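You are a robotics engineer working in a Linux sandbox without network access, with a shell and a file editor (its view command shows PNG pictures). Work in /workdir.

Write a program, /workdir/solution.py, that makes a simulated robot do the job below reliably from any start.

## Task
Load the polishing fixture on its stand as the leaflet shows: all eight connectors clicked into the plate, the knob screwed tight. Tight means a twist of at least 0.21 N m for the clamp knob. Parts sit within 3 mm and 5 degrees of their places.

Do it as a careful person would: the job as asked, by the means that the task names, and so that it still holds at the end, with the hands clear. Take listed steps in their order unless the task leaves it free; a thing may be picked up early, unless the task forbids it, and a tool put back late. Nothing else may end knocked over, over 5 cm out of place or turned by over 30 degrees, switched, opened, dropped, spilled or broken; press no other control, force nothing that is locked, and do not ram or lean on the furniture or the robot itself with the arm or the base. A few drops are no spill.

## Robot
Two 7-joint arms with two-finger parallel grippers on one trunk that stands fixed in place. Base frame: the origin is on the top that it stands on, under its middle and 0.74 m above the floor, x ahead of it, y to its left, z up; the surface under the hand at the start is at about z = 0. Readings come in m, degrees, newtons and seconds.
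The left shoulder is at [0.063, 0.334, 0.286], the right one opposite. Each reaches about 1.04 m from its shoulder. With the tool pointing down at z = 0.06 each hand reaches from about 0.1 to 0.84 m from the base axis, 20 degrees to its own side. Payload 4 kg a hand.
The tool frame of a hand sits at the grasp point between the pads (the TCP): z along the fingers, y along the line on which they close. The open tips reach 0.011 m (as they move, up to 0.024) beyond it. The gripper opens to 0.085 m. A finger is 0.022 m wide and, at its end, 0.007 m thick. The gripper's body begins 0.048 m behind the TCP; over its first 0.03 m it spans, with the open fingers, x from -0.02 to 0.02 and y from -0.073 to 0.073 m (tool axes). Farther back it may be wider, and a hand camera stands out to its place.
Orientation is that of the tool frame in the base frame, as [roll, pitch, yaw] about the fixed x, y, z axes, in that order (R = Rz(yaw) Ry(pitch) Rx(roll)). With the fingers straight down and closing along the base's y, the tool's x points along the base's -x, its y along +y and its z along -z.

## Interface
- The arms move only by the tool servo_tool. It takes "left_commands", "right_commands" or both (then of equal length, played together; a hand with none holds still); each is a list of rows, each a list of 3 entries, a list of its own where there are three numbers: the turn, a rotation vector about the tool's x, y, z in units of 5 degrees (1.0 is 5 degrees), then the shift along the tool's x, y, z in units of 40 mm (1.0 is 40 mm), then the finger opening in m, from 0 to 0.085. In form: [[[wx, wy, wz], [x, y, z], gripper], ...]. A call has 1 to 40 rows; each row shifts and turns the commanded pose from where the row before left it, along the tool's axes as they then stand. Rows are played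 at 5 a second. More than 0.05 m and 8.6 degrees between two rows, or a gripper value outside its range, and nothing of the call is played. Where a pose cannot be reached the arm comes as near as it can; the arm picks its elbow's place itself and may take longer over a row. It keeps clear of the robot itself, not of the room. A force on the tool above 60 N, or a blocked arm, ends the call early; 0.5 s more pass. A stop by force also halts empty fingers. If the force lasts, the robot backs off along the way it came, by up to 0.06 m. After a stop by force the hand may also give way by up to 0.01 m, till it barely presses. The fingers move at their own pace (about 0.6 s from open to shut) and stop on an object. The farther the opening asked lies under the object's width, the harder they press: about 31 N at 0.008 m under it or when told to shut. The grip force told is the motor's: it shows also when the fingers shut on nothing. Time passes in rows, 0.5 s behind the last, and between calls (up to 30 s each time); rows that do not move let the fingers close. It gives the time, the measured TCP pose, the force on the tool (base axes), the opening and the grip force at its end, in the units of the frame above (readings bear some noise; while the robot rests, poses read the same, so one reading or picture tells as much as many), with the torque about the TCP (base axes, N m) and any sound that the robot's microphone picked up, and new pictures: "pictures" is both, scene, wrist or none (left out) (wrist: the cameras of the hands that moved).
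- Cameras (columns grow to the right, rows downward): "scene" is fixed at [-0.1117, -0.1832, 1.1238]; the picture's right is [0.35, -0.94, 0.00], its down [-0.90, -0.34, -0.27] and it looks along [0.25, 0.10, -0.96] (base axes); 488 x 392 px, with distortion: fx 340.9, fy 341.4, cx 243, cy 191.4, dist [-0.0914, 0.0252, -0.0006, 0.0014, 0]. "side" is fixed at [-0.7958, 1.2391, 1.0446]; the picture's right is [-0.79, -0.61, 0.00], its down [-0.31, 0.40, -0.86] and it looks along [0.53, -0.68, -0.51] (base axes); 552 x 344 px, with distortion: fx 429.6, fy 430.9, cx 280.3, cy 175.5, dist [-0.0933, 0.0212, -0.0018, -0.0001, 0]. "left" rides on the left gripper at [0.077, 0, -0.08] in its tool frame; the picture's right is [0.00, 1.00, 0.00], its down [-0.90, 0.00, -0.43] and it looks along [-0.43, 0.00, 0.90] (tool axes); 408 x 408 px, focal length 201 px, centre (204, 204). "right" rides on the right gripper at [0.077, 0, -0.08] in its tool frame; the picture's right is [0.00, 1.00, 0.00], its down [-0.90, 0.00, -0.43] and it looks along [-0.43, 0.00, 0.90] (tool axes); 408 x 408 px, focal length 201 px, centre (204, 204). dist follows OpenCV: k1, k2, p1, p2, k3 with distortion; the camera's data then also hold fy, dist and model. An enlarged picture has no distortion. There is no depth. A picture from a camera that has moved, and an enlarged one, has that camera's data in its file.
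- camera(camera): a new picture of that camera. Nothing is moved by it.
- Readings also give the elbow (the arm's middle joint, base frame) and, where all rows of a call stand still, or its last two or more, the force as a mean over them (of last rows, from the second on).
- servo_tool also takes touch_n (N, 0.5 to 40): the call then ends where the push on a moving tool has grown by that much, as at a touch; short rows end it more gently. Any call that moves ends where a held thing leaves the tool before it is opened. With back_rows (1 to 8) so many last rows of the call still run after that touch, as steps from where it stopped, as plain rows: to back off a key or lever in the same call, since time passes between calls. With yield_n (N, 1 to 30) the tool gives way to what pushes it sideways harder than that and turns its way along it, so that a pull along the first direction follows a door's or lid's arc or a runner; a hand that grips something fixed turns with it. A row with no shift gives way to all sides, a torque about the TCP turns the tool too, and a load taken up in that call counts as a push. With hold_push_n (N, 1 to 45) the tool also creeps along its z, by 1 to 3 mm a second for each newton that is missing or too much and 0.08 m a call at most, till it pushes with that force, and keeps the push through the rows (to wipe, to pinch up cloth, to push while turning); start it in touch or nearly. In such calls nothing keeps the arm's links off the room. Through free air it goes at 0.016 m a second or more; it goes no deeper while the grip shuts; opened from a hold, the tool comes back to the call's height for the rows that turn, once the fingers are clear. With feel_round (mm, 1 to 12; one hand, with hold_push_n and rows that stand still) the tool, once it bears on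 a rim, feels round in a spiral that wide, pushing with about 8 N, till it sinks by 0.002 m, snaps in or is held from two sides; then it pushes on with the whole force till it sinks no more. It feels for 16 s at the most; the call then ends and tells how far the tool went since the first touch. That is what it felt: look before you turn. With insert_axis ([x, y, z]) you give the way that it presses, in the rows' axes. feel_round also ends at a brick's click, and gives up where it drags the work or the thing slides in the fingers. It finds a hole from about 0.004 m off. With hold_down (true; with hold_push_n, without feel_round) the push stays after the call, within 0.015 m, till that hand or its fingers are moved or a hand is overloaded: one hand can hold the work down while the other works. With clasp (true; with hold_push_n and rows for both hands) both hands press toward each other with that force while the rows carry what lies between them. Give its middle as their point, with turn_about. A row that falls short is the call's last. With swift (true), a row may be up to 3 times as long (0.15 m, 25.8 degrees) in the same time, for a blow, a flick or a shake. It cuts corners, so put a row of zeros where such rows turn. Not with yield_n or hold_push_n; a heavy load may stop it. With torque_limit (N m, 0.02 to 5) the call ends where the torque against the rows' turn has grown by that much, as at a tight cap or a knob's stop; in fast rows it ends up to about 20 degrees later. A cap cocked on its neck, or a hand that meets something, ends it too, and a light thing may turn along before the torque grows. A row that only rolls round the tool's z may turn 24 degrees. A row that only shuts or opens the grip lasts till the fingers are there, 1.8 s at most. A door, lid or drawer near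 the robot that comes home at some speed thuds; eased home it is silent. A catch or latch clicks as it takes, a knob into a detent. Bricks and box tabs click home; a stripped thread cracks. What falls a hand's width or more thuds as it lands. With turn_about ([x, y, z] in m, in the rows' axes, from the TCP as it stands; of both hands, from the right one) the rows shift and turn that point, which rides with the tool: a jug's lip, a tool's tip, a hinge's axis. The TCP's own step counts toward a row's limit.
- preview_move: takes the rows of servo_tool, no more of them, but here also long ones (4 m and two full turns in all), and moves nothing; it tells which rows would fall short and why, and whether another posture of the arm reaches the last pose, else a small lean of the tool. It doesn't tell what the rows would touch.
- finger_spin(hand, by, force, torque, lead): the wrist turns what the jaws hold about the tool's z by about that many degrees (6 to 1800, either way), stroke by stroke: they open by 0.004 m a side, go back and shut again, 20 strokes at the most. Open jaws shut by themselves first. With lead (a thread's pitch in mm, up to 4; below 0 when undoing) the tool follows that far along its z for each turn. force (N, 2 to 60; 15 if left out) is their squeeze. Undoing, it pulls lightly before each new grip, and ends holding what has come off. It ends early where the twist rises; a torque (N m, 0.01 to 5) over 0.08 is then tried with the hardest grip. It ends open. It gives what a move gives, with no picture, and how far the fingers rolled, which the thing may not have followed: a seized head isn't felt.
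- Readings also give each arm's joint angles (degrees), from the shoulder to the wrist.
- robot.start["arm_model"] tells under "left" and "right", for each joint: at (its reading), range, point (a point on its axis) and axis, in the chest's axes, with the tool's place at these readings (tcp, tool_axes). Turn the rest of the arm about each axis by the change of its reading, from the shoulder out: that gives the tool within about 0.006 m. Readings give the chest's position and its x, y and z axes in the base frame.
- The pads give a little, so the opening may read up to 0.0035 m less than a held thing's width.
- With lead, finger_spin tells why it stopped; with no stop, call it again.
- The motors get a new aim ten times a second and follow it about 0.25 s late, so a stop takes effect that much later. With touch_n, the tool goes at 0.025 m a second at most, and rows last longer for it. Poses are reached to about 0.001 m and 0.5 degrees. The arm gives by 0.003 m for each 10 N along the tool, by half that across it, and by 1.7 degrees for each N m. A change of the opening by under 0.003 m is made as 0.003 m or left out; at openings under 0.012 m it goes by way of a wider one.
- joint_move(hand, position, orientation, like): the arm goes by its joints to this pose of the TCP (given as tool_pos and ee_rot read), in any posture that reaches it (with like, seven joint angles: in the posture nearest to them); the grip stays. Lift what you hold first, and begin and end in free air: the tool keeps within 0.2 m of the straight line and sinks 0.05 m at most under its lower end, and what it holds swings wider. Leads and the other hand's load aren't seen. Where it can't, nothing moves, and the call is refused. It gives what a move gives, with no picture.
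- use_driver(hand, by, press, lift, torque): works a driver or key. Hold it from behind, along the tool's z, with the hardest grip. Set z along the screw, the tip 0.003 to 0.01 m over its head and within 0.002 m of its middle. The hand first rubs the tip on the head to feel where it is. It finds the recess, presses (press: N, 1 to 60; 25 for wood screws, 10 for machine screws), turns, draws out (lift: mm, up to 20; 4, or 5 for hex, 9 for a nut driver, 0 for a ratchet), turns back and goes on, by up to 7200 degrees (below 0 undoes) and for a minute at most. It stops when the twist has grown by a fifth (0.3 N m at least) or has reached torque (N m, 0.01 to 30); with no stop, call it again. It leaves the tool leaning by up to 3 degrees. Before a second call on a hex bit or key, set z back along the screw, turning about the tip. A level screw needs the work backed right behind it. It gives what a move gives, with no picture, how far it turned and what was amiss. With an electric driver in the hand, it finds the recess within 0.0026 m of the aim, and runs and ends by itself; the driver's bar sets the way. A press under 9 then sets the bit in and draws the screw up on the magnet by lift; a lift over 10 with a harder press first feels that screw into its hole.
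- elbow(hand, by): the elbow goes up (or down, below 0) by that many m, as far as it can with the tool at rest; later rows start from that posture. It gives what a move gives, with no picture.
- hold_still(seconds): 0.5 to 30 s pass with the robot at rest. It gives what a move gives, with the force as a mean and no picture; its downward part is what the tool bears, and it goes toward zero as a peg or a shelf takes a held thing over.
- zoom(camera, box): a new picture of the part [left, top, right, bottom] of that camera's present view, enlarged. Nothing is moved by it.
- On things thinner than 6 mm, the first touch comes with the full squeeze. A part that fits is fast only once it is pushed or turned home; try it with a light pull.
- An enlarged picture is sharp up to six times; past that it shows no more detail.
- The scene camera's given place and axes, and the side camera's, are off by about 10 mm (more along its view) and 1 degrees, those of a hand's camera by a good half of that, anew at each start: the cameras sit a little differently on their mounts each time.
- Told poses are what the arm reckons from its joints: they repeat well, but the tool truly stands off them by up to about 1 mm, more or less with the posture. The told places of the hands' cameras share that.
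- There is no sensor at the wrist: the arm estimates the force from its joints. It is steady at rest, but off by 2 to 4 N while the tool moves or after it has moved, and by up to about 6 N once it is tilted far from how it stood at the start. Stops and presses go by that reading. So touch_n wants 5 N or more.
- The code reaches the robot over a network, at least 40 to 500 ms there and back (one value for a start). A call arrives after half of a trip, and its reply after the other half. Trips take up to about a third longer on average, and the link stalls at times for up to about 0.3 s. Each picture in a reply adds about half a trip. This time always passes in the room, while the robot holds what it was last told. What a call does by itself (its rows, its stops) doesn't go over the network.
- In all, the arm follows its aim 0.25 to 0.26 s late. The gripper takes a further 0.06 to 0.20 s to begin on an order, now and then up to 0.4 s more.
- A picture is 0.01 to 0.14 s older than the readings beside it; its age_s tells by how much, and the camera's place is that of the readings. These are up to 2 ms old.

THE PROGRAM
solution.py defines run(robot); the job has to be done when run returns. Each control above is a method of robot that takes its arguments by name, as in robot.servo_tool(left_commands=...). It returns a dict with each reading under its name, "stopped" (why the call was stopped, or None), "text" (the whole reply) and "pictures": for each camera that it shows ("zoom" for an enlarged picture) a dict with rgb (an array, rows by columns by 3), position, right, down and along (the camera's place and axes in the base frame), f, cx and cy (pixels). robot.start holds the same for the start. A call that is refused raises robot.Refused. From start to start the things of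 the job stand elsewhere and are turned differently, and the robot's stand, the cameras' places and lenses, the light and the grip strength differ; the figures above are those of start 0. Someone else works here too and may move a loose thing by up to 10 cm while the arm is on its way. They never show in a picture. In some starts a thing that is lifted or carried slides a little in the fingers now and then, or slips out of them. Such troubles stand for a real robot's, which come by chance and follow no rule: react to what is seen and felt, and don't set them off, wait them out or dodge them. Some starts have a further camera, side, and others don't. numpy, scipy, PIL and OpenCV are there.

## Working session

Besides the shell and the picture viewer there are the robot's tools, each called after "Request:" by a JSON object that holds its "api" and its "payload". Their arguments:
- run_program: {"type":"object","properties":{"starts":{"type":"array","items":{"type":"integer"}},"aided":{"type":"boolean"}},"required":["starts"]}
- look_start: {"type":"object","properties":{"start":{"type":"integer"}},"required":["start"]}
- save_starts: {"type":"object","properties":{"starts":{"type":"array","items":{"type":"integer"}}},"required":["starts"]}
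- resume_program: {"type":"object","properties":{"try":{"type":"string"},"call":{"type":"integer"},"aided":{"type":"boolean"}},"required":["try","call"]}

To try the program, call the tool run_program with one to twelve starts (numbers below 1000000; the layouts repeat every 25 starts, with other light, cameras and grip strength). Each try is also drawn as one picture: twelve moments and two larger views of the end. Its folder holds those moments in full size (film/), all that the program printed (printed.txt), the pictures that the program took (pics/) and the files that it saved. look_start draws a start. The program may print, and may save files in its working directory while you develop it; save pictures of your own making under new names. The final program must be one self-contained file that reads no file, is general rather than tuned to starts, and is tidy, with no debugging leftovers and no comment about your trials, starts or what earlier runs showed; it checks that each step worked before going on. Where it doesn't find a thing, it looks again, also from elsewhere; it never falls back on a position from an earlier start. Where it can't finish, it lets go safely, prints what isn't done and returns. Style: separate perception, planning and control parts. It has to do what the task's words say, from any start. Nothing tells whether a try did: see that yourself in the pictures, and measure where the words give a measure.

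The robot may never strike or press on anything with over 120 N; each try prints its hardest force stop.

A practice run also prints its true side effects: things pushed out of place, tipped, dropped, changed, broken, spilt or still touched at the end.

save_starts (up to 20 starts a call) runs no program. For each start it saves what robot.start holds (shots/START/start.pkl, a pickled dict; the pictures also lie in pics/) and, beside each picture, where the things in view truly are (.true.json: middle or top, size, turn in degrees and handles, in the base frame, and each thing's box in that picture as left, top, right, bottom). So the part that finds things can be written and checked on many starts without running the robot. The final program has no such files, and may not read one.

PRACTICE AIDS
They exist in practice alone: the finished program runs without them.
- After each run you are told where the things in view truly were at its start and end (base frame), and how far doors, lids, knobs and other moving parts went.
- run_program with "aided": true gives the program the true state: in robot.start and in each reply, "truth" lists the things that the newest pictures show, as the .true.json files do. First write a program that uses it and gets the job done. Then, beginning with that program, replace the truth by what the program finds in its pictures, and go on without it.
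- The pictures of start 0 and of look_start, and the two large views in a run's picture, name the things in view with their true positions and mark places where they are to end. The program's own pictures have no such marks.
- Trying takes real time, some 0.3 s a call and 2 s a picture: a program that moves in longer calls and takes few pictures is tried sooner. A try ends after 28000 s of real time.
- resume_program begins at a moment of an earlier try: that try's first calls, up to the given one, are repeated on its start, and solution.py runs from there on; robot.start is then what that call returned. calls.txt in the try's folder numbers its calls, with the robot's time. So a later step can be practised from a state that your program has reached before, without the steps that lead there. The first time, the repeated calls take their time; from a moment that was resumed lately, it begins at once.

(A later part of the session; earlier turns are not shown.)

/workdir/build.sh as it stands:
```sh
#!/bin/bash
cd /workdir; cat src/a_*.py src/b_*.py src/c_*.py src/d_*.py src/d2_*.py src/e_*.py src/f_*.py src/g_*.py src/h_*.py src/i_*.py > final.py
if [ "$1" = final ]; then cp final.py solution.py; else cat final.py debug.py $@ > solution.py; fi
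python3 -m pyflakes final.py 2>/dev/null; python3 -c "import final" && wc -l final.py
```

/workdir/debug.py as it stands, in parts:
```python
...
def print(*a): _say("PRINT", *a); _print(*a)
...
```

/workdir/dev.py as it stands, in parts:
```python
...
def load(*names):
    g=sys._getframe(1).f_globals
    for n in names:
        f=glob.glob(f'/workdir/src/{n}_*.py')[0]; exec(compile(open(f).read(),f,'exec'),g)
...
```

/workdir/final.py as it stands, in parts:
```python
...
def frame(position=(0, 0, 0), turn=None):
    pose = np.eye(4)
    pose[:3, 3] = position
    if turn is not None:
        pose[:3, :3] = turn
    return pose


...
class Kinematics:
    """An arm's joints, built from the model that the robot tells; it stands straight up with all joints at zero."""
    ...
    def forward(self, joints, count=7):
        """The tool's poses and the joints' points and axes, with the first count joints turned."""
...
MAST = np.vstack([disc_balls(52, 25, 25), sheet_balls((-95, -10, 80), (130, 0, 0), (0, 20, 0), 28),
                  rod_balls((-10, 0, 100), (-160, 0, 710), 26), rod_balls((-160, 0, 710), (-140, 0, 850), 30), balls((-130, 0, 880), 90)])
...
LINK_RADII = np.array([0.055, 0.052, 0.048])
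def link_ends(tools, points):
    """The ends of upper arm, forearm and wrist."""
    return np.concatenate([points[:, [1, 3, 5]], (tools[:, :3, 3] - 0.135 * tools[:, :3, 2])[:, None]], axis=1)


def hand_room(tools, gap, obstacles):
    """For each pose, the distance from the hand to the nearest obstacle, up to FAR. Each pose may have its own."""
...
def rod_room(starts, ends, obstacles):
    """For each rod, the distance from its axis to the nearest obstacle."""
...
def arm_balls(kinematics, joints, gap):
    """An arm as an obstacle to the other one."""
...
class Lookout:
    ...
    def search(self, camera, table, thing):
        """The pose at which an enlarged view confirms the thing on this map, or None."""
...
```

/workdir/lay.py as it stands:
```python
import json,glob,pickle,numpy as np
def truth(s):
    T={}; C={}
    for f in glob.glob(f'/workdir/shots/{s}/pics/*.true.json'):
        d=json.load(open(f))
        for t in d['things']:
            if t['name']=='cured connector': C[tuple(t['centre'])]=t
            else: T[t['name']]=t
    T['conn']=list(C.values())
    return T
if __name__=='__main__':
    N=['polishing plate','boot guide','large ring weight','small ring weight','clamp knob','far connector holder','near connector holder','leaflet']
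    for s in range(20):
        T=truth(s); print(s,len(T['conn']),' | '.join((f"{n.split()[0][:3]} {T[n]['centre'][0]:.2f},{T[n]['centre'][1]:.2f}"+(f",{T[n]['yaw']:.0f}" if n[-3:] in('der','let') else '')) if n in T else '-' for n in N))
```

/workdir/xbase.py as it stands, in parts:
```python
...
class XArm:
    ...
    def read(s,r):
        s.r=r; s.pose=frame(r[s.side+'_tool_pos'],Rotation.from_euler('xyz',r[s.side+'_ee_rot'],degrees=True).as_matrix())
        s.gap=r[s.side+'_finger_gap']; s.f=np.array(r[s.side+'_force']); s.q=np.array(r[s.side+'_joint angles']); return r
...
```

```bash
cd /workdir && ./build.sh && cat p1.py | head -40 && cat > m36.py <<'E'
import pickle, numpy as np
from final import *
np.set_printoptions(precision=1, suppress=True, linewidth=200)
rows=[]
for s in (7,8,9,15):
    st=pickle.load(open(f"shots/{s}/start.pkl","rb"))
    chest=frame(st["chest position"], np.transpose(st["chest axes"]))
    K={side:Kinematics(st["arm_model"][side],chest) for side in ("left","right")}
    for side,q0,q,qo,gap,ok,qa in pickle.load(open(f"runs/025_start{s}/moves.pkl","rb")):
        k=K[side]; o=K["left" if side=="right" else "right"]
        J=np.linspace(q0,q,25); T,P,_=k.forward(J)
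        tr=T[:,:3,3]; stray=np.linalg.norm(tr-np.linspace(tr[0],tr[-1],25),axis=1).max(); sink=tr[[0,-1],2].min()-tr[:,2].min()
        ends=link_ends(T,P)
        def room(ob): return min(min((rod_room(ends[:,i],ends[:,i+1],ob)-LINK_RADII[i]).min() for i in range(3)),  1), hand_room(T,gap,ob).min()
        ro=room(arm_balls(o,qo,.085)); rm=room(MAST)
        rows.append((s,side,ok,stray*1e3,sink*1e3,ro[0]*1e3,ro[1]*1e3,rm[0]*1e3,rm[1]*1e3,np.abs(q-q0).max(),np.abs(J[:,5]).min(),q0,q))
for r in rows:
    if r[2] is not True: print(r[:3],np.array(r[3:11]),r[11],r[12])
A=np.array([r[3:11] for r in rows if r[2]])
print("ok max",A.max(0)); print("ok min",A.min(0)); print(np.sort(A[:,2])[:10],np.sort(A[:,3])[:10],np.sort(A[:,7])[:20])
E
python3 m36.py
```

```text
1880 final.py
from dev import *
from lay import truth
load('a','b','c','d','e','f','g'); G=globals()
F=pickle.load(open('found.pkl','rb'))
def build(s):
    st=pickle.load(open(f'shots/{s}/start.pkl','rb')); T=truth(s); W=World(); f=F[s]
    for n,t in T.items():
        for k in (HOLDER,PLATE,GUIDE,LARGE_RING,SMALL_RING,KNOB):
            if n.endswith(k.name): W.things.append(Thing(k,upright(*t['centre'][:2],0,t['yaw'])))
    for n,p,sc in f['found']:
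        if n=='stand' and not W.one(STAND): W.things.append(Thing(STAND,upright(*p[:2,3],0,yaw_of(p))))
        if n!='stand' and len(W.all(HOLDER))<2 and apart(p,W.one(HOLDER).pose)>.04: W.things.append(Thing(HOLDER,upright(*p[:2,3],0,yaw_of(p))))
    if len(W.all(HOLDER))<2:
        H=W.one(HOLDER); c=np.array([t['centre'] for t in T['conn'] if abs(apply(inverse(H.pose),t['centre'])[1])>.02])
        W.things.append(Thing(HOLDER,upright(*c.mean(0)[:2],0,np.degrees(np.arctan2(*np.linalg.svd(c[:,:2]-c[:,:2].mean(0))[2][0][::-1])))))
    for H in W.all(HOLDER):
        for sp in SLOT_SPOTS: W.things.append(Thing(CONNECTOR,frame((sp+8*UP)*MM),H))
    W.things.append(Thing(LEAFLET,upright(*f['leaflet'][:2,3],0,yaw_of(f['leaflet'])))); W.mat=f['corners']; W.partition=find_partition(W.mat,bench_frame(W.one(STAND).pose,W.one(LEAFLET).pose),W.one(LEAFLET).pose)
    chest=frame(st['chest position'],np.transpose(st['chest axes']))
    K={sd:Kinematics(st['arm_model'][sd],chest) for sd in('left','right')}
    return st,W,K
if __name__=='__main__':
    for s in range(20):
        st,W,K=build(s); S=W.one(STAND); L=W.one(LEAFLET)
        print(s,None if S is None else (S.pose[:2,3],round(yaw_of(S.pose))),round(yaw_of(L.pose)),None if S is None else apply(inverse(L.pose),S.pose[:3,3]),np.array(st['left_joint angles']).round(),np.array(st['right_joint angles']).round())
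    print(K['left'].limits.T,K['left'].axes,K['right'].axes)
    for sd in K:
        print(K[sd].forward(np.array([[0,-10,0,95,0,70,0],[60,-10,0,95,0,70,0.]]))[0][:,:3,3])
    print({k.name:len(v) for k,v in BODIES.items()},len(PARTITION),len(MAST))
(15, 'left', False) [ 25.8  16.5  19.2   7.2 133.2  30.   55.1  95.1] [  78.3   55.4   35.1   53.3  -11.4   95.1 -106.6] [ 77.5  66.  -20.   18.8  18.3  96.3 -76.8]
(15, 'left', False) [  0.4   0.   19.2   7.2 131.6  30.    7.   96.3] [ 78.   65.4 -13.   21.1  14.1  96.9 -79.4] [ 77.5  66.  -20.   18.8  18.3  96.3 -76.8]
ok max [151.2  36.1 439.   30.  272.8  30.  129.3 105.5]
ok min [ 0.3  0.  15.4  7.7 10.5  7.6  4.2  0. ]
[15.4 16.7 18.9 19.1 19.4 21.2 21.5 21.7 22.4 23.9] [ 7.7  8.2  9.8  9.9 11.3 12.3 14.8 15.  15.2 15.2] [0.  0.1 0.1 0.2 0.2 0.2 0.3 0.3 0.3 0.4 0.4 0.5 0.5 0.5 0.5 0.6 0.6 0.7 0.8 0.8]
```

```bash
cd /workdir && for s in 4 14 10 13; do echo == $s; grep -n -B9 -A3 "slipped out" runs/024_start$s/debug.txt | cut -c1-200 | grep -v "fit#"; done
```

```text
== 4
29-[35 t47]   joint r  [ 23.3 171.1 210.7] F[ 0.2  0.7 -0.1] g85.1 dq2 q[ 93.  31.  -2.  83.   1.  66. -72.]   
31-[39 t50]   servo r  [ 21.6 171.4 127.2] F[-0.1  0.  -0.5] g36.4   
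33-[41 t54]   servo r {'touch_n': 9} [ 22.3 171.8  65.6] F[ 0.8  0.7 -0.1] g36.4   
34-[42 t56]   servo r  [ 21.4 171.   65.2] F[1.1 0.3 0.6] g11.9   
35-[43 t58]   servo r  [ 21.8 171.6 152.6] F[ 0.8  0.6 -1.1] g0.0 the held thing left the tool  
36-[43 t58] PLACE polishing plate right y300 t0 c0 [206.17  49.6   29.27] 
37-[44 t60]   servo r  [ 21.9 171.4 152.8] F[ 0.4  0.4 -1.5] g36.0   
38:[44 t60] PRINT Setback: the polishing plate slipped out.
39-[45 t62]   joint r  [162.7 172.1 218.2] F[-1.3  1.4 -1. ] g36.0 dq2 q[ 69.  35.  -2.  76. -14.  74. -66.]   
41-[47 t62] PICK polishing plate right y300 t0 c2 [ 21.55 171.57   1.87]
== 14
18-[22 t22]   joint l  [110.  -98.5 210.4] F[ 1.2  0.6 -0.1] g85.3 dq3 q[81. 22. -3. 98.  1. 60. 90.]   
20-[26 t25]   servo l  [114.2 -94.9 128.9] F[ 1.4 -0.6  1.1] g35.6   
22-[28 t28]   servo l {'touch_n': 9} [114.7 -95.3  66.1] F[1.8 1.2 0.8] g35.6   
23-[29 t30]   servo l  [114.7 -95.2  66.3] F[1.8 1.3 2. ] g11.9   
24-[30 t31]   servo l  [114.7 -94.6 161.3] F[ 0.7 -0.7 -1.1] g0.0 the held thing left the tool  
25-[30 t31] PLACE polishing plate left y345 t0 c1 [ 249.7  -245.89   30.68] 
26-[31 t33]   servo l  [114.6 -94.9 161.5] F[ 0.6 -0.7 -1.4] g36.0   
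27:[31 t33] PRINT Setback: the polishing plate slipped out.
28-[32 t34]   joint l  [ 59.7 -94.6 195.3] F[1.1 1.  1.9] g36.0 dq3 q[ 88.  23.  -3. 100.   2.  57.  88.]   
30-[34 t34] PICK polishing plate left y165 t0 c0 [120.84 -96.67   1.18]
== 10
290-[277 t354]   servo l  [463.3 260.2  93.4] F[-2.7 -0.5  1.4] g43.9   
292-[279 t357]   servo l {'touch_n': 9} [463.5 260.1  33. ] F[ 1.  -1.3  1.6] g43.9   
293-[280 t359]   servo l  [463.2 260.   32.7] F[ 1.  -1.2  2.9] g30.0   
294-[281 t361]   servo l  [463.3 260.1 178.4] F[-1.  -0.3 -1. ] g30.0   
295-[281 t361] PLACE boot guide left y90 t0 c0 [254.54 -99.66  58.55] 
296-[282 t362]   joint l  [449.1 156.4 211.7] F[-1.2 -1.2  1.9] g0.0 dq7 q[ 32.  19.  15. 103. -11.  56. 124.] the held thing left the tool ['heard: thud', 'stopped (left hand): the held thing left th
297-[282 t362] PRINT Setback: the left arm didn't arrive: stopped (left hand): the held thing left the tool; the commanded pose is now the measured one.
298-[283 t364]   servo l  [450.3 159.5 210.8] F[-0.2  0.3  2.2] g44.6   
299:[283 t364] PRINT Setback: the boot guide slipped out.
300-[284 t366]   joint l  [403.2 127.  195. ] F[-1.3  0.8  2.7] g44.6 dq2 q[ 29.  19.  -2. 105.   1.  55. 119.]   
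302-[286 t366] PICK boot guide left y225 t0 c0 [465.3  190.59   0.65]
== 13
244-[248 t319]   joint l  [217.1 551.  176.7] F[ 1.4 -0.2  0.9] g85.3 dq2 q[-16.   7.  43. 129.  -6.  46.  30.]   
246-[252 t321]   servo l  [218.1 552.7  94.1] F[1.5 0.2 1.9] g44.0   
248-[254 t324]   servo l {'touch_n': 9} [218.1 552.3  32.8] F[ 0.1 -0.1  0. ] g44.0   
249-[255 t326]   servo l  [217.9 552.4  32.9] F[ 0.7  0.3 -0.1] g30.0   
250-[256 t327]   servo l  [217.8 552.2 119.1] F[ 2.3 -1.3  1.5] g0.0 the held thing left the tool  
251-[256 t327] PLACE boot guide left y150 t0 c1 [205.22 100.01  59.61] 
252-[257 t328]   servo l  [217.9 552.4 119.1] F[ 2.3 -0.8  1.4] g44.4   
253:[257 t328] PRINT Setback: the boot guide slipped out.
254-[258 t330]   joint l  [272.6 552.3 195.5] F[ 0.7  1.3 -0.2] g44.4 dq0 q[-28.   8.  20. 121.  -4.  51.  51.]   
256-[260 t330] PICK boot guide left y345 t0 c2 [216.93 559.83   1.02]
```

```bash
cd /workdir && for s in 1 10 13; do echo == $s; grep -A16 "PLACE clamp" runs/024_start$s/debug.txt | cut -c1-520 | tail -12; done; ls runs/024_start1; tail -30 runs/024_start1/printed.txt
```

```text
== 1
[308 t406]   held#97 clamp knob d[ 0.01  0.   -0.  ] r[ 0.06 -0.    0.  ] s0.79/0.88 at [255.05  -1.54 139.8 ]
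[308 t406]   fit#97 boot guide [255.37  -0.73  59.13] d[-0.21  0.05  1.13] y-89.2 s0.88/0.74
[309 t407]   servo r  [254.5  -0.8 160. ] F[2.4 2.  1.4] g32.0   
[310 t409]   servo r {'touch_n': 6} [254.8  -0.7 150. ] F[1.9 2.2 1.2] g32.0 TOUCH  
[311 t475]   finge r {'by': 1800, 'force': 15, 'torque': 0.32, 'lead': 1.25} [255.1   0.4 146.3] F[ 0.4  2.5 -0.4] g47.6  ['fingers rolled: 1030.0', 'strokes: 6'] T[-0.47, 0.11, 0.13]
[312 t535]   finge r {'by': 1800, 'force': 15, 'torque': 0.32, 'lead': 1.25} [254.7  -0.7 144.6] F[ 0.8  1.9 -2.8] g47.6  ['fingers rolled: 730.0', 'strokes: 5'] T[-0.41, 0.24, 0.02]
[313 t588]   finge r {'by': 1800, 'force': 15, 'torque': 0.32, 'lead': 1.25} [255.   -0.3 143.9] F[ 0.3  3.1 -0.1] g48.0 the twist at the wrist rose to the torque asked for ['fingers rolled: 373.0', 'strokes: 5', 'stopped: the twist at the wrist rose to the torque asked for'] T[-0.55, 0.01, 0.1]
[314 t588]   servo r  [255.   -0.3 143.9] F[ 0.3  3.1 -0.1] g45.2   
[315 t590]   servo r  [254.9  -0.9 203.8] F[ 2.7  2.4 -2.6] g45.2   
[316 t590]   fit#98 clamp knob [254.3   -0.54 114.5 ] d[-1.07  0.19  0.  ] y0.5 s0.77/1.00
[317 t593]   joint r  [ 456.6 -315.4  325.4] F[ 1.5  3.7 -1.3] g45.2 dq4 q[  3.   3.   1. 101.   1.  63. -17.]   
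[318 t596]   joint r  [ 273.8 -633.2  447.1] F[ 0.2  3.5 -2.2] g45.2 dq3 q[-52. -10.   2.  95.   1.  70.  -1.]   
== 10
[360 t463]   held#110 clamp knob d[ 0.    0.04 -0.  ] r[-0.07 -0.   -0.  ] s0.78/0.86 at [256.73 -99.25 140.3 ]
[360 t463]   fit#110 boot guide [256.17 -99.75  59.11] d[-0.1  -0.55  1.11] y-45.2 s0.84/0.80
[361 t464]   servo r  [ 255.7 -100.4  159.4] F[ 0.9 -0.2 -1. ] g32.0   
[362 t466]   servo r {'touch_n': 6} [255.7 -99.9 148.9] F[-0.3 -0.2  0.5] g32.0 TOUCH  
[363 t531]   finge r {'by': 1800, 'force': 15, 'torque': 0.32, 'lead': 1.25} [ 254.9 -100.5  145.6] F[-0.2  0.2  0.7] g47.5  ['fingers rolled: 780.0', 'strokes: 5'] T[0.07, -0.09, 0.03]
[364 t600]   finge r {'by': 1800, 'force': 15, 'torque': 0.32, 'lead': 1.25} [ 254.7 -100.6  142. ] F[ 2.1  0.3 -2.1] g47.5  ['fingers rolled: 571.0', 'strokes: 4'] T[-0.03, 0.3, -0.02]
[365 t678]   finge r {'by': 1800, 'force': 15, 'torque': 0.32, 'lead': 1.25} [254.6 -99.5 138.9] F[-0.5  1.7  0.3] g47.5  ['fingers rolled: 534.0', 'strokes: 4'] T[-0.24, -0.15, -0.05]
[366 t718]   finge r {'by': 1800, 'force': 15, 'torque': 0.32, 'lead': 1.25} [254.5 -99.3 138.9] F[ 0.7  0.6 -0.1] g47.5 the twist at the wrist rose to the torque asked for ['fingers rolled: 287.0', 'strokes: 4', 'stopped: the twist at the wrist rose to the torque asked for'] T[-0.08, 0.08, -0.1]
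[367 t719]   servo r  [254.5 -99.3 138.8] F[ 0.6  0.6 -0.1] g47.5   
[368 t720]   servo r  [254.7 -99.7 202.3] F[ 0.8  0.6 -0.3] g47.5   
[369 t720]   fit#111 clamp knob [254.66 -99.3  114.5 ] d[-1.51  0.45 -0.  ] y29.7 s0.83/0.98
[370 t728]   joint r  [ 274.  -632.9  447.2] F[-0.2  1.9 -0.4] g47.5 dq2 q[-53. -10.   2.  95.   0.  70.  -0.]   
== 13
[340 t436]   held#115 clamp knob d[ 0.03 -0.06  0.  ] r[ 0.13 -0.   -0.  ] s0.86/0.85 at [204.01  99.94 141.77]
[340 t436]   fit#115 boot guide [204.23 100.03  59.75] d[0.24 0.11 1.75] y-135.2 s0.76/0.78
[341 t437]   servo r  [203.9  99.5 159.9] F[ 1.  -0.2  0.7] g31.6   
[342 t439]   servo r {'touch_n': 6} [204.1  99.7 149.3] F[ 0.4 -2.2  1.6] g31.6 TOUCH  
[343 t502]   finge r {'by': 1800, 'force': 15, 'torque': 0.32, 'lead': 1.25} [205.  100.4 145.3] F[2.5 0.9 0.5] g47.2  ['fingers rolled: 910.0', 'strokes: 6'] T[-0.42, 0.39, 0.05]
[344 t562]   finge r {'by': 1800, 'force': 15, 'torque': 0.32, 'lead': 1.25} [204.8  99.9 142.3] F[ 1.1 -0.6  1.6] g46.8  ['fingers rolled: 730.0', 'strokes: 5'] T[-0.05, 0.25, 0.05]
[345 t621]   finge r {'by': 1800, 'force': 15, 'torque': 0.32, 'lead': 1.25} [204.8 100.4 139.9] F[1.5 0.5 1.9] g46.8 the twist at the wrist rose to the torque asked for ['fingers rolled: 506.0', 'strokes: 5', 'stopped: the twist at the wrist rose to the torque asked for'] T[-0.24, 0.37, 0.04]
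[346 t622]   servo r  [204.8 100.4 139.9] F[1.5 0.6 1.9] g46.8   
[347 t623]   servo r  [205.2  99.7 201.7] F[ 0.8 -0.6 -0.9] g46.8   
[348 t623]   fit#116 clamp knob [205.3  101.53 114.5 ] d[1.07 1.51 0.  ] y-45.3 s0.80/1.00
[349 t628]   joint r  [ 484.2 -265.1  329.3] F[ 0.8  1.  -0.2] g46.8 dq2 q[ 19.   8.  15.  95.  -7.  66. -77.]   
[350 t634]   joint r  [ 274.5 -632.7  447.6] F[ 1.4 -2.1  0.6] g46.8 dq3 q[-52. -10.   2.  95.   1.  70.  -1.]   
calls.txt
debug.txt
film
film.png
log.pkl
pics
printed.txt
solution.py
end {'calls': 318, 't': 596.4, 'pics': 98}
```

```bash
cd /workdir && for s in 1 4 5 8 9 10 11 12 13 14 15; do echo == $s; grep -B1 "PRINT" runs/024_start$s/debug.txt | grep -v "refused\|REFUSED\|^--" | cut -c1-130; grep -c STAGE runs/024_start$s/debug.txt; grep STAGE runs/024_start$s/debug.txt | cut -c1-100; done
```

```text
== 1
0
== 4
[44 t60]   servo r  [ 21.9 171.4 152.8] F[ 0.4  0.4 -1.5] g36.0   
[44 t60] PRINT Setback: the polishing plate slipped out.
[272 t427]   fit#94 polishing plate [204.53  49.25  30.77] d[-0.82  0.33  0.77] y88.6 s0.92/0.36
[272 t427] PRINT Setback: the boot guide has slid in the fingers.
0
== 5
2
[214 t333] PLACE connector right y90 t-30 c0 [229.94 -41.59   0.  ] STAGE
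[261 t413] PLACE connector right y270 t-30 c0 [235.58 -44.45   0.  ] STAGE
== 8
[330 t522]   servo l  [205.4  51.8 190.8] F[ 0.5 -2.1 -2.1] g40.8   
[330 t522] PRINT Setback: the small ring weight has slid in the fingers.
[350 t552]   fit#130 boot guide [205.26  52.25  61.27] d[0.1  0.   3.27] y-134.8 s0.89/0.86
[350 t552] PRINT Setback: the clamp knob has slid in the fingers.
0
== 9
1
[315 t500] PLACE clamp knob left y315 t-15 c1 [256.59 159.73   0.  ] STAGE
== 10
[282 t362]   joint l  [449.1 156.4 211.7] F[-1.2 -1.2  1.9] g0.0 dq7 q[ 32.  19.  15. 103. -11.  56. 124.] the held thing left the
[282 t362] PRINT Setback: the left arm didn't arrive: stopped (left hand): the held thing left the tool; the commanded pose is now
[283 t364]   servo l  [450.3 159.5 210.8] F[-0.2  0.3  2.2] g44.6   
[283 t364] PRINT Setback: the boot guide slipped out.
1
[236 t303] PLACE connector right y270 t-30 c0 [ 250.23 -257.87    0.  ] STAGE
== 11
0
== 12
0
== 13
[50 t63]   fit#34 stand [205.   100.29   0.05] d[0.07 0.46 0.05] y90.0 s1.00/0.18
[50 t63] PRINT Setback: the polishing plate has slid in the fingers.
[257 t328]   servo l  [217.9 552.4 119.1] F[ 2.3 -0.8  1.4] g44.4   
[257 t328] PRINT Setback: the boot guide slipped out.
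[335 t433]   servo r  [204.  100.1 203.6] F[ 1.6  0.9 -0.4] g31.6   
[335 t433] PRINT Setback: the clamp knob has slid in the fingers.
0
== 14
[31 t33]   servo l  [114.6 -94.9 161.5] F[ 0.6 -0.7 -1.4] g36.0   
[31 t33] PRINT Setback: the polishing plate slipped out.
[41 t41]   servo l  [121.1 -96.8 211.5] F[ 0.7 -1.1 -0.7] g36.0   
[41 t41] PRINT Setback: the polishing plate isn't where it was.
2
[220 t282] PLACE connector right y0 t0 c1 [206.06 -82.02   0.  ] STAGE
[266 t357] PLACE connector right y90 t0 c1 [ 372.15 -188.49    0.  ] STAGE
== 15
[297 t360]   fit#93 boot guide [253.89   0.35  59.14] d[-0.03  0.14  1.14] y-0.3 s0.85/0.81
[297 t360] PRINT Setback: the small ring weight has slid in the fingers.
[320 t389]   fit#100 boot guide [254.59   0.95  58.89] d[0.59 0.43 0.89] y-0.3 s0.83/0.92
[320 t389] PRINT Setback: the clamp knob has slid in the fingers.
0
```

```bash
cd /workdir && cat mkx.py; cat p2.py; cat lv.py | head -40; cat dev.py
```

```text
# usage: python3 mkx.py START exp.py  -> solution.py = final + harness + exp (practice only)
import sys,pickle,numpy as np
s=pickle.load(open(f"shots/{sys.argv[1]}/start.pkl","rb"))
def plain(x):
    if isinstance(x,dict): return {k:plain(v) for k,v in x.items()}
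    if isinstance(x,(np.ndarray,list,tuple)): return [plain(v) for v in x]
    return x.item() if isinstance(x,np.generic) else x
pics={k:{a:plain(b) for a,b in p.items() if a!="rgb"} for k,p in s["pictures"].items()}
shapes={k:p["rgb"].shape for k,p in s["pictures"].items()}
keep={k:plain(s[k]) for k in s if k.startswith(("arm_model","chest","left_","right_"))}
H=f'''
S0={keep!r}
S0["pictures"]={pics!r}
for _k,_s in {shapes!r}.items(): S0["pictures"][_k]["rgb"]=np.zeros(_s,np.uint8)
def make_arms(robot):
    now=robot.start; robot.start=S0
    arms=[Arm(robot,s) for s in("left","right")]
    for a in arms: a.note(now); a.opening=0.0 if now[a.side+"_finger_force"]>5 else a.gap
    return arms
def truth(robot,cam,name):
    r=robot.camera(camera=cam)
    return [t for t in r.get("truth",[]) if name in str(t.get("name",t))]
'''
import p1
_,W,_=p1.build(int(sys.argv[1]))
H+=f"""
def make_world():
    kinds={{k.name:k for k in (STAND,HOLDER,PLATE,GUIDE,LARGE_RING,SMALL_RING,KNOB,LEAFLET)}}
    W=World([Thing(kinds[n],np.array(p)) for n,p in {[(t.kind.name,t.pose.tolist()) for t in W.things if t.kind.name!='connector']!r}],[],np.array({W.mat.tolist()}),np.array({W.partition.tolist()}))
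    for h in W.all(HOLDER): W.things+=[Thing(CONNECTOR,frame((s+8*UP)*MM),h) for s in SLOT_SPOTS]
    return W
"""
open("solution.py","w").write(open("final.py").read()+open("debug.py").read()+H+open(sys.argv[2]).read()+"\n_run = xrun\n")
from p1 import *
class A:
    def __init__(s,side,k,q): s.side,s.kinematics,s.joints,s.gap,s.shunned=side,k,np.array(q),.085,[]
    @property
    def pose(s): return s.kinematics.forward(s.joints[None])[0][0]
def at_bottom(arm,stance):
    q=arm.kinematics.postures((stance.target.pose@stance.grasp.pose)[None])[0]
    return q[np.nanargmin(np.abs(q-stance.joints).max(axis=1))]
def sim(s,verbose=True):
    st,W,K=build(s); arms=[A(sd,K[sd],st[sd+'_joint angles']) for sd in K]; P=Planner(W,arms); busy=None; line=''; T=0; t00=time.time()
    S,PL=W.one(STAND),W.one(PLATE); out=[]; n=[0,0,0]; helps=[]
    def go(arm,q):
        nonlocal T
        t0=time.time(); p=P.path(arm,q)
        if p is None: arm.joints=q; return 'NOPATH'
        d=sum(travel_time(a,b)+.7 for a,b in zip([arm.joints]+p,p)); T+=d; arm.joints=q
        return f"{len(p)}:{d:.0f}"+(f"({time.time()-t0:.0f}s)" if time.time()-t0>1 else '')
    def move(things,seats):
        nonlocal busy
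        while seats:
            t0=time.time(); t=P.next_transfer(things,seats,busy); dt=time.time()-t0
            if not t: out.append(f"{things[0].kind.name[:5]} NONE"); th=things.pop(); g=seats.pop(); th.put(g.pose,g.carrier); continue
            arm=t.arm; th=t.pick.target; r=''; seat=t.place.target; o=P.other(arm)
            if arm is not busy:
                r='park '+go(o,REST.copy())+' '; busy=arm; n[1]+=1
            arm.gap=GRIPS[th.kind].opening(); r+=go(arm,t.pick.joints); th.place,th.carrier=inverse(t.pick.grasp.pose),arm; arm.gap=GRIPS[th.kind].width(0)
            r+=' '+go(arm,t.place.joints); n[2]+=t.pick.grasp.tilt!=0
            if seat in seats and th.kind is CONNECTOR:
                arm.joints=at_bottom(arm,t.place); o.gap=GRIPS[PLATE].opening(); hs=P.steadyings(o,PL,arm.joints)
                if hs:
                    h=hs[0]; r+=f" help y{h.grasp.yaw} t{h.grasp.tilt} c{h.cost:.0f} n{len(hs)} "+go(o,h.joints); o.joints=REST.copy()
                else: r+=" NOHELP"
                helps.append(round(hs[0].cost) if hs else '-'); arm.joints=t.place.joints
            th.put(seat.pose,seat.carrier)
            if seat in seats: seats.remove(seat); things.remove(th)
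            else: r+=f' STAGE {seat.pose[:2,3]}'; n[0]+=1
            out.append(f"{th.kind.name[:5]} {arm.side[0]} y{t.pick.grasp.yaw} t{t.pick.grasp.tilt} c{t.pick.cost:.0f}+{t.place.cost:.0f}={t.cost:.0f} [{dt:.1f}s] {r}")
    move([PL],[Thing(PLATE,upright(0,0,.03),S)])
    B=inverse(bench_frame(S.pose,W.one(LEAFLET).pose)); far=lambda t:-(B@t.pose)[1,3]
    socks=sorted([Thing(CONNECTOR,frame((sp+3*UP)*MM),PL) for sp in SOCKET_SPOTS],key=far)
    for H,gs in zip(sorted(W.all(HOLDER),key=far),(socks[:4],socks[4:])): move(W.on(H),gs)
    for k,z in((GUIDE,28),(LARGE_RING,56.5),(SMALL_RING,70.5),(KNOB,92)): move([W.one(k)],[Thing(k,upright(0,0,z*MM),PL)])
    print('==',s,S.pose[:2,3],'travel',round(T),'cpu',round(time.time()-t00),'stage/switch/tilted',n,'helps',*helps,*['\n  '+o for o in out if verbose or 'NOP' in o or 'NONE' in o],flush=True)
if __name__=='__main__':
    for s in eval(sys.argv[1]): sim(s,len(sys.argv)>2)
# view logged pictures: python3 lv.py run n n n ... [-c cols] [-s scale] [-n (no overlay)]
from dev import *
G=globals(); load('a','b','c','d','d2','e','f','g')
CAMERA_MOUNT = frame((0.077, 0.0, -0.0796), np.array([[0, -0.90254, -0.43061], [1, 0, 0], [0, -0.43061, 0.90254]]))
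KINDS={k.name:k for k in (STAND,HOLDER,PLATE,GUIDE,LARGE_RING,SMALL_RING,KNOB,CONNECTOR,LEAFLET)}
_C={}
def log(run):
    if run not in _C: _C[run]=pickle.load(open(f'/workdir/runs/{run}/log.pkl','rb'))
    return _C[run]
def view_of(e):
    pic=dict(e['pic'],rgb=cv2.imdecode(np.frombuffer(e['jpg'],np.uint8),1)[...,::-1])
    if 'pose' in e: return View(pic,e['pose'],e['tool'],e['gap'])
    if e['mount'] is None: return View(pic,e['drift']@told_pose(pic))
    T=told_pose(pic)@inverse(CAMERA_MOUNT); return View(pic,T@e['mount'],T,e['gap'])
def picture(e,overlay=True,scale=1.0,gamma=1.0):
    v=view_of(e); im=cv2.resize((255*(np.clip(v.image[...,::-1],0,255)/255)**gamma).astype(np.uint8),None,fx=scale,fy=scale,interpolation=cv2.INTER_CUBIC)
    if overlay:
        for tag,name,pin,pout,s in e['fits']:
            k=KINDS[name]; o=KNOB_CAP_OUTLINE if k is KNOB and tag=='held' else k.outline or connector_outline(v,pout)
            im=draw(G,v,o,pout,scale=scale,im=im)
    cv2.putText(im,str(e['n']),(4,16),0,.55,(0,255,255),2)
    return im
if __name__=='__main__':
    a=sys.argv[1:]; opt=lambda k,d:(float(a.pop(a.index(k)+1)),a.remove(k))[0] if k in a else d
    c=int(opt('-c',3)); s=opt('-s',1.0); gm=opt('-g',1.0); ov='-n' not in a; a=[x for x in a if x!='-n']
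    L=log(a[0]); mont([picture(L[int(n)-1],ov,s,gm) for n in a[1:]],'v/a.png',c,1)
import pickle,glob,time,sys,os
import numpy as np,cv2
from tools import mont
np.set_printoptions(precision=2,suppress=True,linewidth=170)
def load(*names):
    g=sys._getframe(1).f_globals
    for n in names:
        f=glob.glob(f'/workdir/src/{n}_*.py')[0]; exec(compile(open(f).read(),f,'exec'),g)
def draw(g,view,outline,pose,w=2,scale=1.0,im=None):
    im=cv2.resize(np.clip(view.image[...,::-1],0,255).astype(np.uint8),None,fx=scale,fy=scale,interpolation=cv2.INTER_CUBIC) if im is None else im
    i,n,f,ok=g['find_edges'](view,outline,pose,w); p=view.project(g['apply'](pose,outline.points[i]))
    good=ok&(np.abs(np.sum((p-f)*n,1))<.8)
    for a,o in zip(p,good): cv2.circle(im,tuple(np.round(((a+.5)*scale-.5)*16).astype(int)),16,(0,255,0) if o else (0,0,255),-1,cv2.LINE_AA,4)
    return im
def fitdims(g,views,make,pose,p,free,windows=(6,4,3,2,2)):
    from scipy.optimize import least_squares
    p=dict(p); d=np.zeros(3+3*len(views))
    def at(d,k): return g['frame'](pose[:3,3]+np.array([d[0],d[1],0])*1e-3+d[3+3*k:6+3*k]*1e-3,g['turning']((0,0,d[2]))@pose[:3,:3])
    for w in windows:
        E=[g['find_edges'](v,make(p),at(d,k),w) for k,v in enumerate(views)]
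        def res(x):
            o=make(dict(p,**dict(zip(free,x)))); dd=x[len(free):]
            return np.concatenate([np.sum((v.project(g['apply'](at(dd,k),o.points[i]))-f)*n,1)[ok] for k,(v,(i,n,f,ok)) in enumerate(zip(views,E))]+[dd[3:]/.15])
        r=least_squares(res,np.concatenate([[p[k] for k in free],d]),loss='cauchy',f_scale=max(.3,w/6),max_nfev=8)
        p.update(zip(free,r.x)); d=r.x[len(free):]
    print({k:round(float(p[k]),2) for k in free},d[:3],'med',round(np.median(np.abs(r.fun)),2))
    return p,[at(d,k) for k in range(len(views))]
```

```bash
cd /workdir && cat lay.py | head -20; cat > m37.py <<'E'
import re,sys,glob,numpy as np
from lay import truth
for d in sorted(glob.glob('runs/024_start*'))+sorted(glob.glob('runs/023_start*')):
    s=int(d.split('start')[1]); T=truth(s%25); txt=open(d+'/debug.txt').read()
    W=eval(re.search(r'WORLD (\[.*\]) LOST',txt).group(1)); out=[]
    for n,t in T.items():
        if n=='conn': continue
        c=np.array(t['centre'][:2])
        ws=[np.array(p) for k,p,y in W if n.endswith(k)]
        if ws:
            e=min(np.hypot(*(p-c)) for p in ws)
            if e>.008: out.append(f'survey {n} {e*1e3:.0f}')
        for m in re.finditer(r'\[(\d+) t(\d+)\] PICK ([a-z ]+) (left|right) .*\[(.*)\]',txt):
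            if n.endswith(m.group(3)) and 'conn' not in n:
                p=np.array(m.group(5).split(),float)[:2]/1e3; e=np.hypot(*(p-c))
                if e>.008: out.append(f'pick {n} t{m.group(2)} {e*1e3:.0f}')
    print(d,out)
E
python3 m37.py; sed -n 30,52p runs/024_start14/debug.txt | cut -c1-150
```

```text
import json,glob,pickle,numpy as np
def truth(s):
    T={}; C={}
    for f in glob.glob(f'/workdir/shots/{s}/pics/*.true.json'):
        d=json.load(open(f))
        for t in d['things']:
            if t['name']=='cured connector': C[tuple(t['centre'])]=t
            else: T[t['name']]=t
    T['conn']=list(C.values())
    return T
if __name__=='__main__':
    N=['polishing plate','boot guide','large ring weight','small ring weight','clamp knob','far connector holder','near connector holder','leaflet']
    for s in range(20):
        T=truth(s); print(s,len(T['conn']),' | '.join((f"{n.split()[0][:3]} {T[n]['centre'][0]:.2f},{T[n]['centre'][1]:.2f}"+(f",{T[n]['yaw']:.0f}" if n[-3:] in('der','let') else '')) if n in T else '-' for n in N))
runs/024_start1 []
runs/024_start10 ['pick boot guide t366 70', 'survey leaflet 372']
runs/024_start11 []
runs/024_start12 []
runs/024_start13 []
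runs/024_start14 ['pick polishing plate t42 60', 'pick boot guide t421 8']
runs/024_start15 []
runs/024_start4 []
runs/024_start5 []
runs/024_start7 []
runs/024_start8 []
runs/024_start9 ['pick clamp knob t513 220']
[34 t34] PICK polishing plate left y165 t0 c0 [120.84 -96.67   1.18]
[35 t36]   joint l  [120.8 -96.7 210.9] F[-0.9  0.7 -0.7] g36.0 dq2 q[80. 22. -2. 98.  1. 60. 93.]   
[37 t36]   fit#26 polishing plate [121.3  -97.02   1.31] d[ 0.45 -0.35  1.31] y19.8 s0.99/1.07
[39 t39]   servo l  [121.1 -97.1 128.6] F[-0.6 -0.5  0. ] g36.0   
[40 t39]   fit#27 polishing plate [123.1  -98.19  -0.01] d[ 1.81 -1.17 -0.01] y17.5 s0.03/1.03
[41 t41]   servo l  [121.1 -96.8 211.5] F[ 0.7 -1.1 -0.7] g36.0   
[41 t41] PRINT Setback: the polishing plate isn't where it was.
[42 t42]   joint l  [ 67.  -97.6 195.1] F[ 2.2 -0.7  0.8] g36.0 dq4 q[ 86.  23.  -4. 100.   2.  58.  90.]   
[44 t42]   fit#29 polishing plate [  62.78 -126.1     1.03] d[-1.02  0.91  1.03] y19.8 s1.00/1.07
[44 t42] PICK polishing plate left y165 t0 c0 [  62.78 -126.1     1.03]
[45 t44]   joint l  [  62.6 -126.2  210.4] F[ 1.  -0.2 -1. ] g36.0 dq3 q[88. 25. -3. 93.  1. 62. 84.]   
[47 t44]   fit#31 polishing plate [  62.54 -126.35    0.72] d[-0.23 -0.25  0.72] y19.9 s0.99/1.07
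[49 t46]   servo l  [  62.2 -126.2  128.5] F[1.8 0.3 0.6] g36.0   
[50 t46]   fit#32 polishing plate [  62.05 -126.14    1.05] d[-0.49  0.21  1.05] y19.8 s0.94/1.04
[51 t50]   servo l {'touch_n': 9} [  62.  -126.1   66.3] F[ 0.9 -0.1  1.1] g36.0   
[52 t52]   servo l  [  62.  -126.1   66.5] F[ 1.  -0.3  0.8] g11.9   
[53 t54]   servo l  [  62.1 -125.8  211.4] F[ 0.6  0.1 -5.4] g11.9   
[53 t54] PLACE polishing plate left y345 t0 c1 [ 249.7  -245.89   30.68] 
[54 t58]   joint l  [ 249.2 -246.3  210. ] F[ 0.4 -0.1 -4.4] g11.9 dq1 q[ 55.  52. -44.  55.  33.  84. 150.]   
[55 t58]   held#33 polishing plate d[ 0.25 -0.03  0.  ] r[-0.08 -0.    0.02] s0.83/0.82 at [ 248.96 -245.94  144.55]
[55 t58]   fit#33 stand [ 251.2  -244.95   -0.01] d[ 1.5   0.94 -0.01] y135.0 s0.96/0.17
[57 t60]   servo l  [ 251.9 -244.9  119.2] F[ 1.6  2.4 -3.8] g11.9   
[58 t60]   held#34 polishing plate d[-0.01  0.03 -0.  ] r[-0.09 -0.   -0.01] s0.82/0.81 at [ 251.75 -244.63   53.75]Traceback (most recent call last):
  File "/workdir/m37.py", line 5, in <module>
    W=eval(re.search(r'WORLD (\[.*\]) LOST',txt).group(1)); out=[]
           ^^^^^^^^^^^^^^^^^^^^^^^^^^^^^^^^^^^^^^^^^^^
AttributeError: 'NoneType' object has no attribute 'group'
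```

```bash
cd /workdir && grep WORLD runs/024_start10/debug.txt; python3 -c "
from lay import truth
T=truth(10)
for n,t in T.items():
    if n!='conn': print(n,t['centre'],t['yaw'],t.get('size'))
import pickle
F=pickle.load(open('found.pkl','rb')); print(F[10]['leaflet'])
"; head -30 runs/024_start10/debug.txt | cut -c1-140
```

```text
[22 t0] WORLD [('boot guide', [0.464, 0.261], 4), ('clamp knob', [0.362, -0.074], 0), ('connector holder', [0.351, -0.314], 85), ('large ring weight', [0.222, -0.52], 0), ('small ring weight', [0.31, -0.532], 0), ('stand', [0.255, -0.099], 90), ('connector holder', [0.16, -0.306], 94), ('polishing plate', [0.253, 0.1], 54), ('leaflet', [0.505, -0.159], -87)] LOST []
polishing plate [0.253, 0.1, 0.047] 54.0 [0.13, 0.13, 0.095]
boot guide [0.464, 0.261, 0.015] -41.0 [0.124, 0.124, 0.029]
large ring weight [0.221, -0.52, 0.007] -100.0 [0.056, 0.056, 0.014]
small ring weight [0.31, -0.533, 0.007] -156.0 [0.042, 0.042, 0.014]
clamp knob [0.362, -0.074, 0.009] 102.0 [0.032, 0.032, 0.018]
leaflet [0.876, -0.18, 0.133] 90.0 [0.42, 0.193, 0.265]
far connector holder [0.351, -0.314, 0.009] -95.0 [0.17, 0.044, 0.017]
[[ 5.88684654e-02  9.98265748e-01 -5.59119572e-10  5.04650156e-01]
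 [-9.98265748e-01  5.88684654e-02  2.88007336e-10 -1.58364644e-01]
 [ 3.20422370e-10  5.41195368e-10  1.00000000e+00  3.34192993e-03]
 [ 0.00000000e+00  0.00000000e+00  0.00000000e+00  1.00000000e+00]]
[2 t0] mount 0.97 [ 0.4   2.27 -0.73]
[4 t0]   fit#4 polishing plate [460.92 258.93  -0.06] d[-1.58 -1.07 -0.06] y52.0 s0.20/0.60
[5 t0]   fit#5 boot guide [463.93 260.88   0.54] d[-1.07  5.88  0.54] y3.8 s0.74/0.61
[6 t0]   fit#6 large ring weight [ 356.2  -252.75    0.1 ] d[1.2  2.25 0.1 ] y-0.0 s0.31/0.81
[7 t0]   fit#7 small ring weight [ 358.14 -246.16    0.04] d[-1.86  1.34  0.04] y-0.0 s0.18/1.00
[8 t0]   fit#8 clamp knob [362.04 -73.85   0.  ] d[-0.46  1.15  0.  ] y-0.0 s0.98/1.00
[10 t0] mount 0.92 [ 0.11 -4.71  9.26]
[12 t0]   fit#12 stand [ 469.61 -292.33    0.13] d[-0.39  2.67  0.13] y93.3 s0.26/1.00
[13 t0]   fit#13 connector holder [ 351.26 -314.27   -0.25] d[-1.24  0.73 -0.25] y84.7 s0.87/0.99
[14 t0]   fit#14 connector holder [ 439.48 -292.27    0.11] d[1.98 0.23 0.11] y93.4 s0.23/1.00
[15 t0]   fit#15 large ring weight [ 221.92 -519.84   -0.74] d[-0.58  0.16 -0.74] y0.0 s0.96/1.00
[16 t0]   fit#16 small ring weight [ 310.45 -532.39   -0.25] d[ 0.45  0.11 -0.25] y0.0 s0.85/1.00
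[17 t0] drift 0.75
[19 t0]   fit#19 stand [254.52 -99.3   -0.09] d[ 2.02  0.7  -0.09] y90.0 s0.73/1.00
[20 t0]   fit#20 connector holder [ 160.19 -306.4    -0.12] d[ 0.19  1.1  -0.12] y93.5 s0.76/1.00
[21 t0]   fit#21 polishing plate [252.61  99.55   0.11] d[ 0.11 -0.45  0.11] y54.1 s0.99/1.01
[22 t0] WORLD [('boot guide', [0.464, 0.261], 4), ('clamp knob', [0.362, -0.074], 0), ('connector holder', [0.351, -0.314], 85), ('large rin
[22 t0] PICK polishing plate right y315 t0 c0 [252.61  99.55   0.11]
[23 t12]   joint l  [563.1 404.2 407.6] F[-0.6 -0.8 -0.6] g85.1 dq1 q[-7. 18.  3. 68. -2. 82. 72.]   
[24 t17]   joint l  [273.4 633.2 446.9] F[ 0.3 -0.2  1.8] g85.1 dq3 q[-52. -10.   2.  95.   0.  70.  -0.]   
[25 t19]   joint r  [ 474.  -268.3  301.6] F[-0.8  1.6  0.6] g85.1 dq0 q[  14.   18.   10.   86.   -6.   80. -105.]   
[26 t22]   joint r  [251.9 100.  211. ] F[-0.1  0.4 -0.3] g85.1 dq1 q[ 65.  27.  -1.  90.   0.  64. -57.]   
[28 t22]   fit#24 polishing plate [252.27  99.03   0.95] d[-0.35 -0.53  0.95] y54.1 s1.00/1.06
[30 t24]   servo r  [252.6  99.3 128.6] F[-0.3  0.7  0.7] g36.0   
[31 t24]   fit#25 polishing plate [252.85  99.4    0.74] d[0.59 0.38 0.74] y54.0 s0.97/1.05
[32 t28]   servo r {'touch_n': 9} [253.4  99.3  65.8] F[-0.7  0.7  0.3] g36.0   
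[33 t29]   servo r  [253.4  99.2  65.7] F[-0.9  0.4  1. ] g11.6   
[34 t31]   servo r  [253.2  98.7 210.2] F[ 0.1  1.7 -5.3] g11.6   
[34 t31] PLACE polishing plate right y315 t0 c0 [254.52 -99.3   29.91] 
[35 t35]   joint r  [254.4 -98.7 210.9] F[-0.2  1.2 -5.2] g11.6 dq4 q[ 46.   6.  -4. 119.   0.  54.  -5.]   
```

View /workdir/shots/10/pics/000_scene.png

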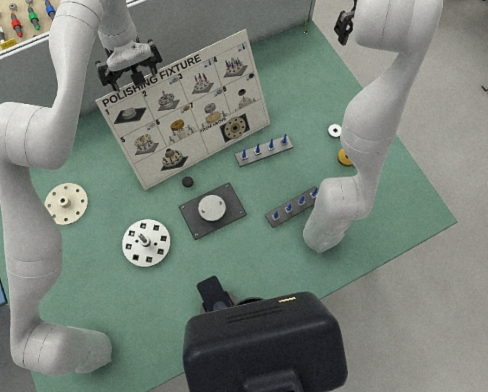

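```bash
cd /workdir && cp -r src old/src_025 && cat ed.py && for s in 1 4 5 8 9 10 11 12 13 14 15; do grep -B1 "PICK\|joint" runs/024_start$s/debug.txt | grep "fit#" | awk '{ $1="";$2="";$3=""; print }' | grep -E " (30\.[0-9]*|29\.[0-9]*|31\.[0-9]*|5[789]\.[0-9]*|8[5-8]\.[0-9]*|10[01]\.[0-9]*|99\.[0-9]*|114\.5) *\] d" | sed 's/\[.*\] y[-0-9.]*//' | tr '\n' ';'; echo; done
```

```text
def sub(path, old, new, count=1):
    path='/workdir/'+path; s=open(path).read(); assert old in s, (path, old[:70]); open(path,'w').write(s.replace(old,new,count))
def between(path, start, end, new):
    path='/workdir/'+path; s=open(path).read(); i=s.index(start); j=s.index(end,i) if end else len(s); open(path,'w').write(s[:i]+new+s[j:])
   polishing plate  s0.99/1.07;   boot guide  s0.89/0.98;   large ring weight  s0.87/1.00;   clamp knob  s0.77/1.00;
   polishing plate  s0.98/1.06;   boot guide  s0.84/1.00;   large ring weight  s0.81/1.00;   small ring weight  s0.82/1.00;   clamp knob  s0.82/1.00;
   polishing plate  s0.97/1.06;   boot guide  s0.83/1.00;   large ring weight  s0.82/1.00;   small ring weight  s0.88/1.00;   clamp knob  s0.80/1.00;
   polishing plate  s0.99/1.06;   large ring weight  s0.75/1.00;   clamp knob  s0.65/1.00;
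   polishing plate  s1.00/1.06;   boot guide  s0.88/0.97;   large ring weight  s0.85/1.00;   small ring weight  s0.96/1.00;   clamp knob  s0.85/1.00;
   polishing plate  s0.98/1.06;   boot guide  s0.87/0.99;   large ring weight  s0.81/1.00;   small ring weight  s0.91/1.00;   clamp knob  s0.83/0.98;
   polishing plate  s0.99/1.06;   boot guide  s0.93/0.85;   large ring weight  s0.84/1.00;   small ring weight  s0.94/1.00;   clamp knob  s0.72/1.00;
   polishing plate  s0.99/1.05;   boot guide  s0.80/1.00;   large ring weight  s0.93/1.00;   small ring weight  s0.79/1.00;   clamp knob  s0.80/1.00;
   polishing plate  s0.96/1.06;   boot guide  s0.87/1.00;   large ring weight  s0.78/1.00;   small ring weight  s0.76/1.00;   clamp knob  s0.80/1.00;
   polishing plate  s0.98/1.07;   boot guide  s0.86/1.00;   large ring weight  s0.88/1.00;   small ring weight  s0.88/1.00;   clamp knob  s0.82/1.00;
   polishing plate  s0.99/1.06;   boot guide  s0.84/1.00;   large ring weight  s0.84/1.00;   small ring weight  s0.90/1.00;   clamp knob  s0.83/1.00;
```

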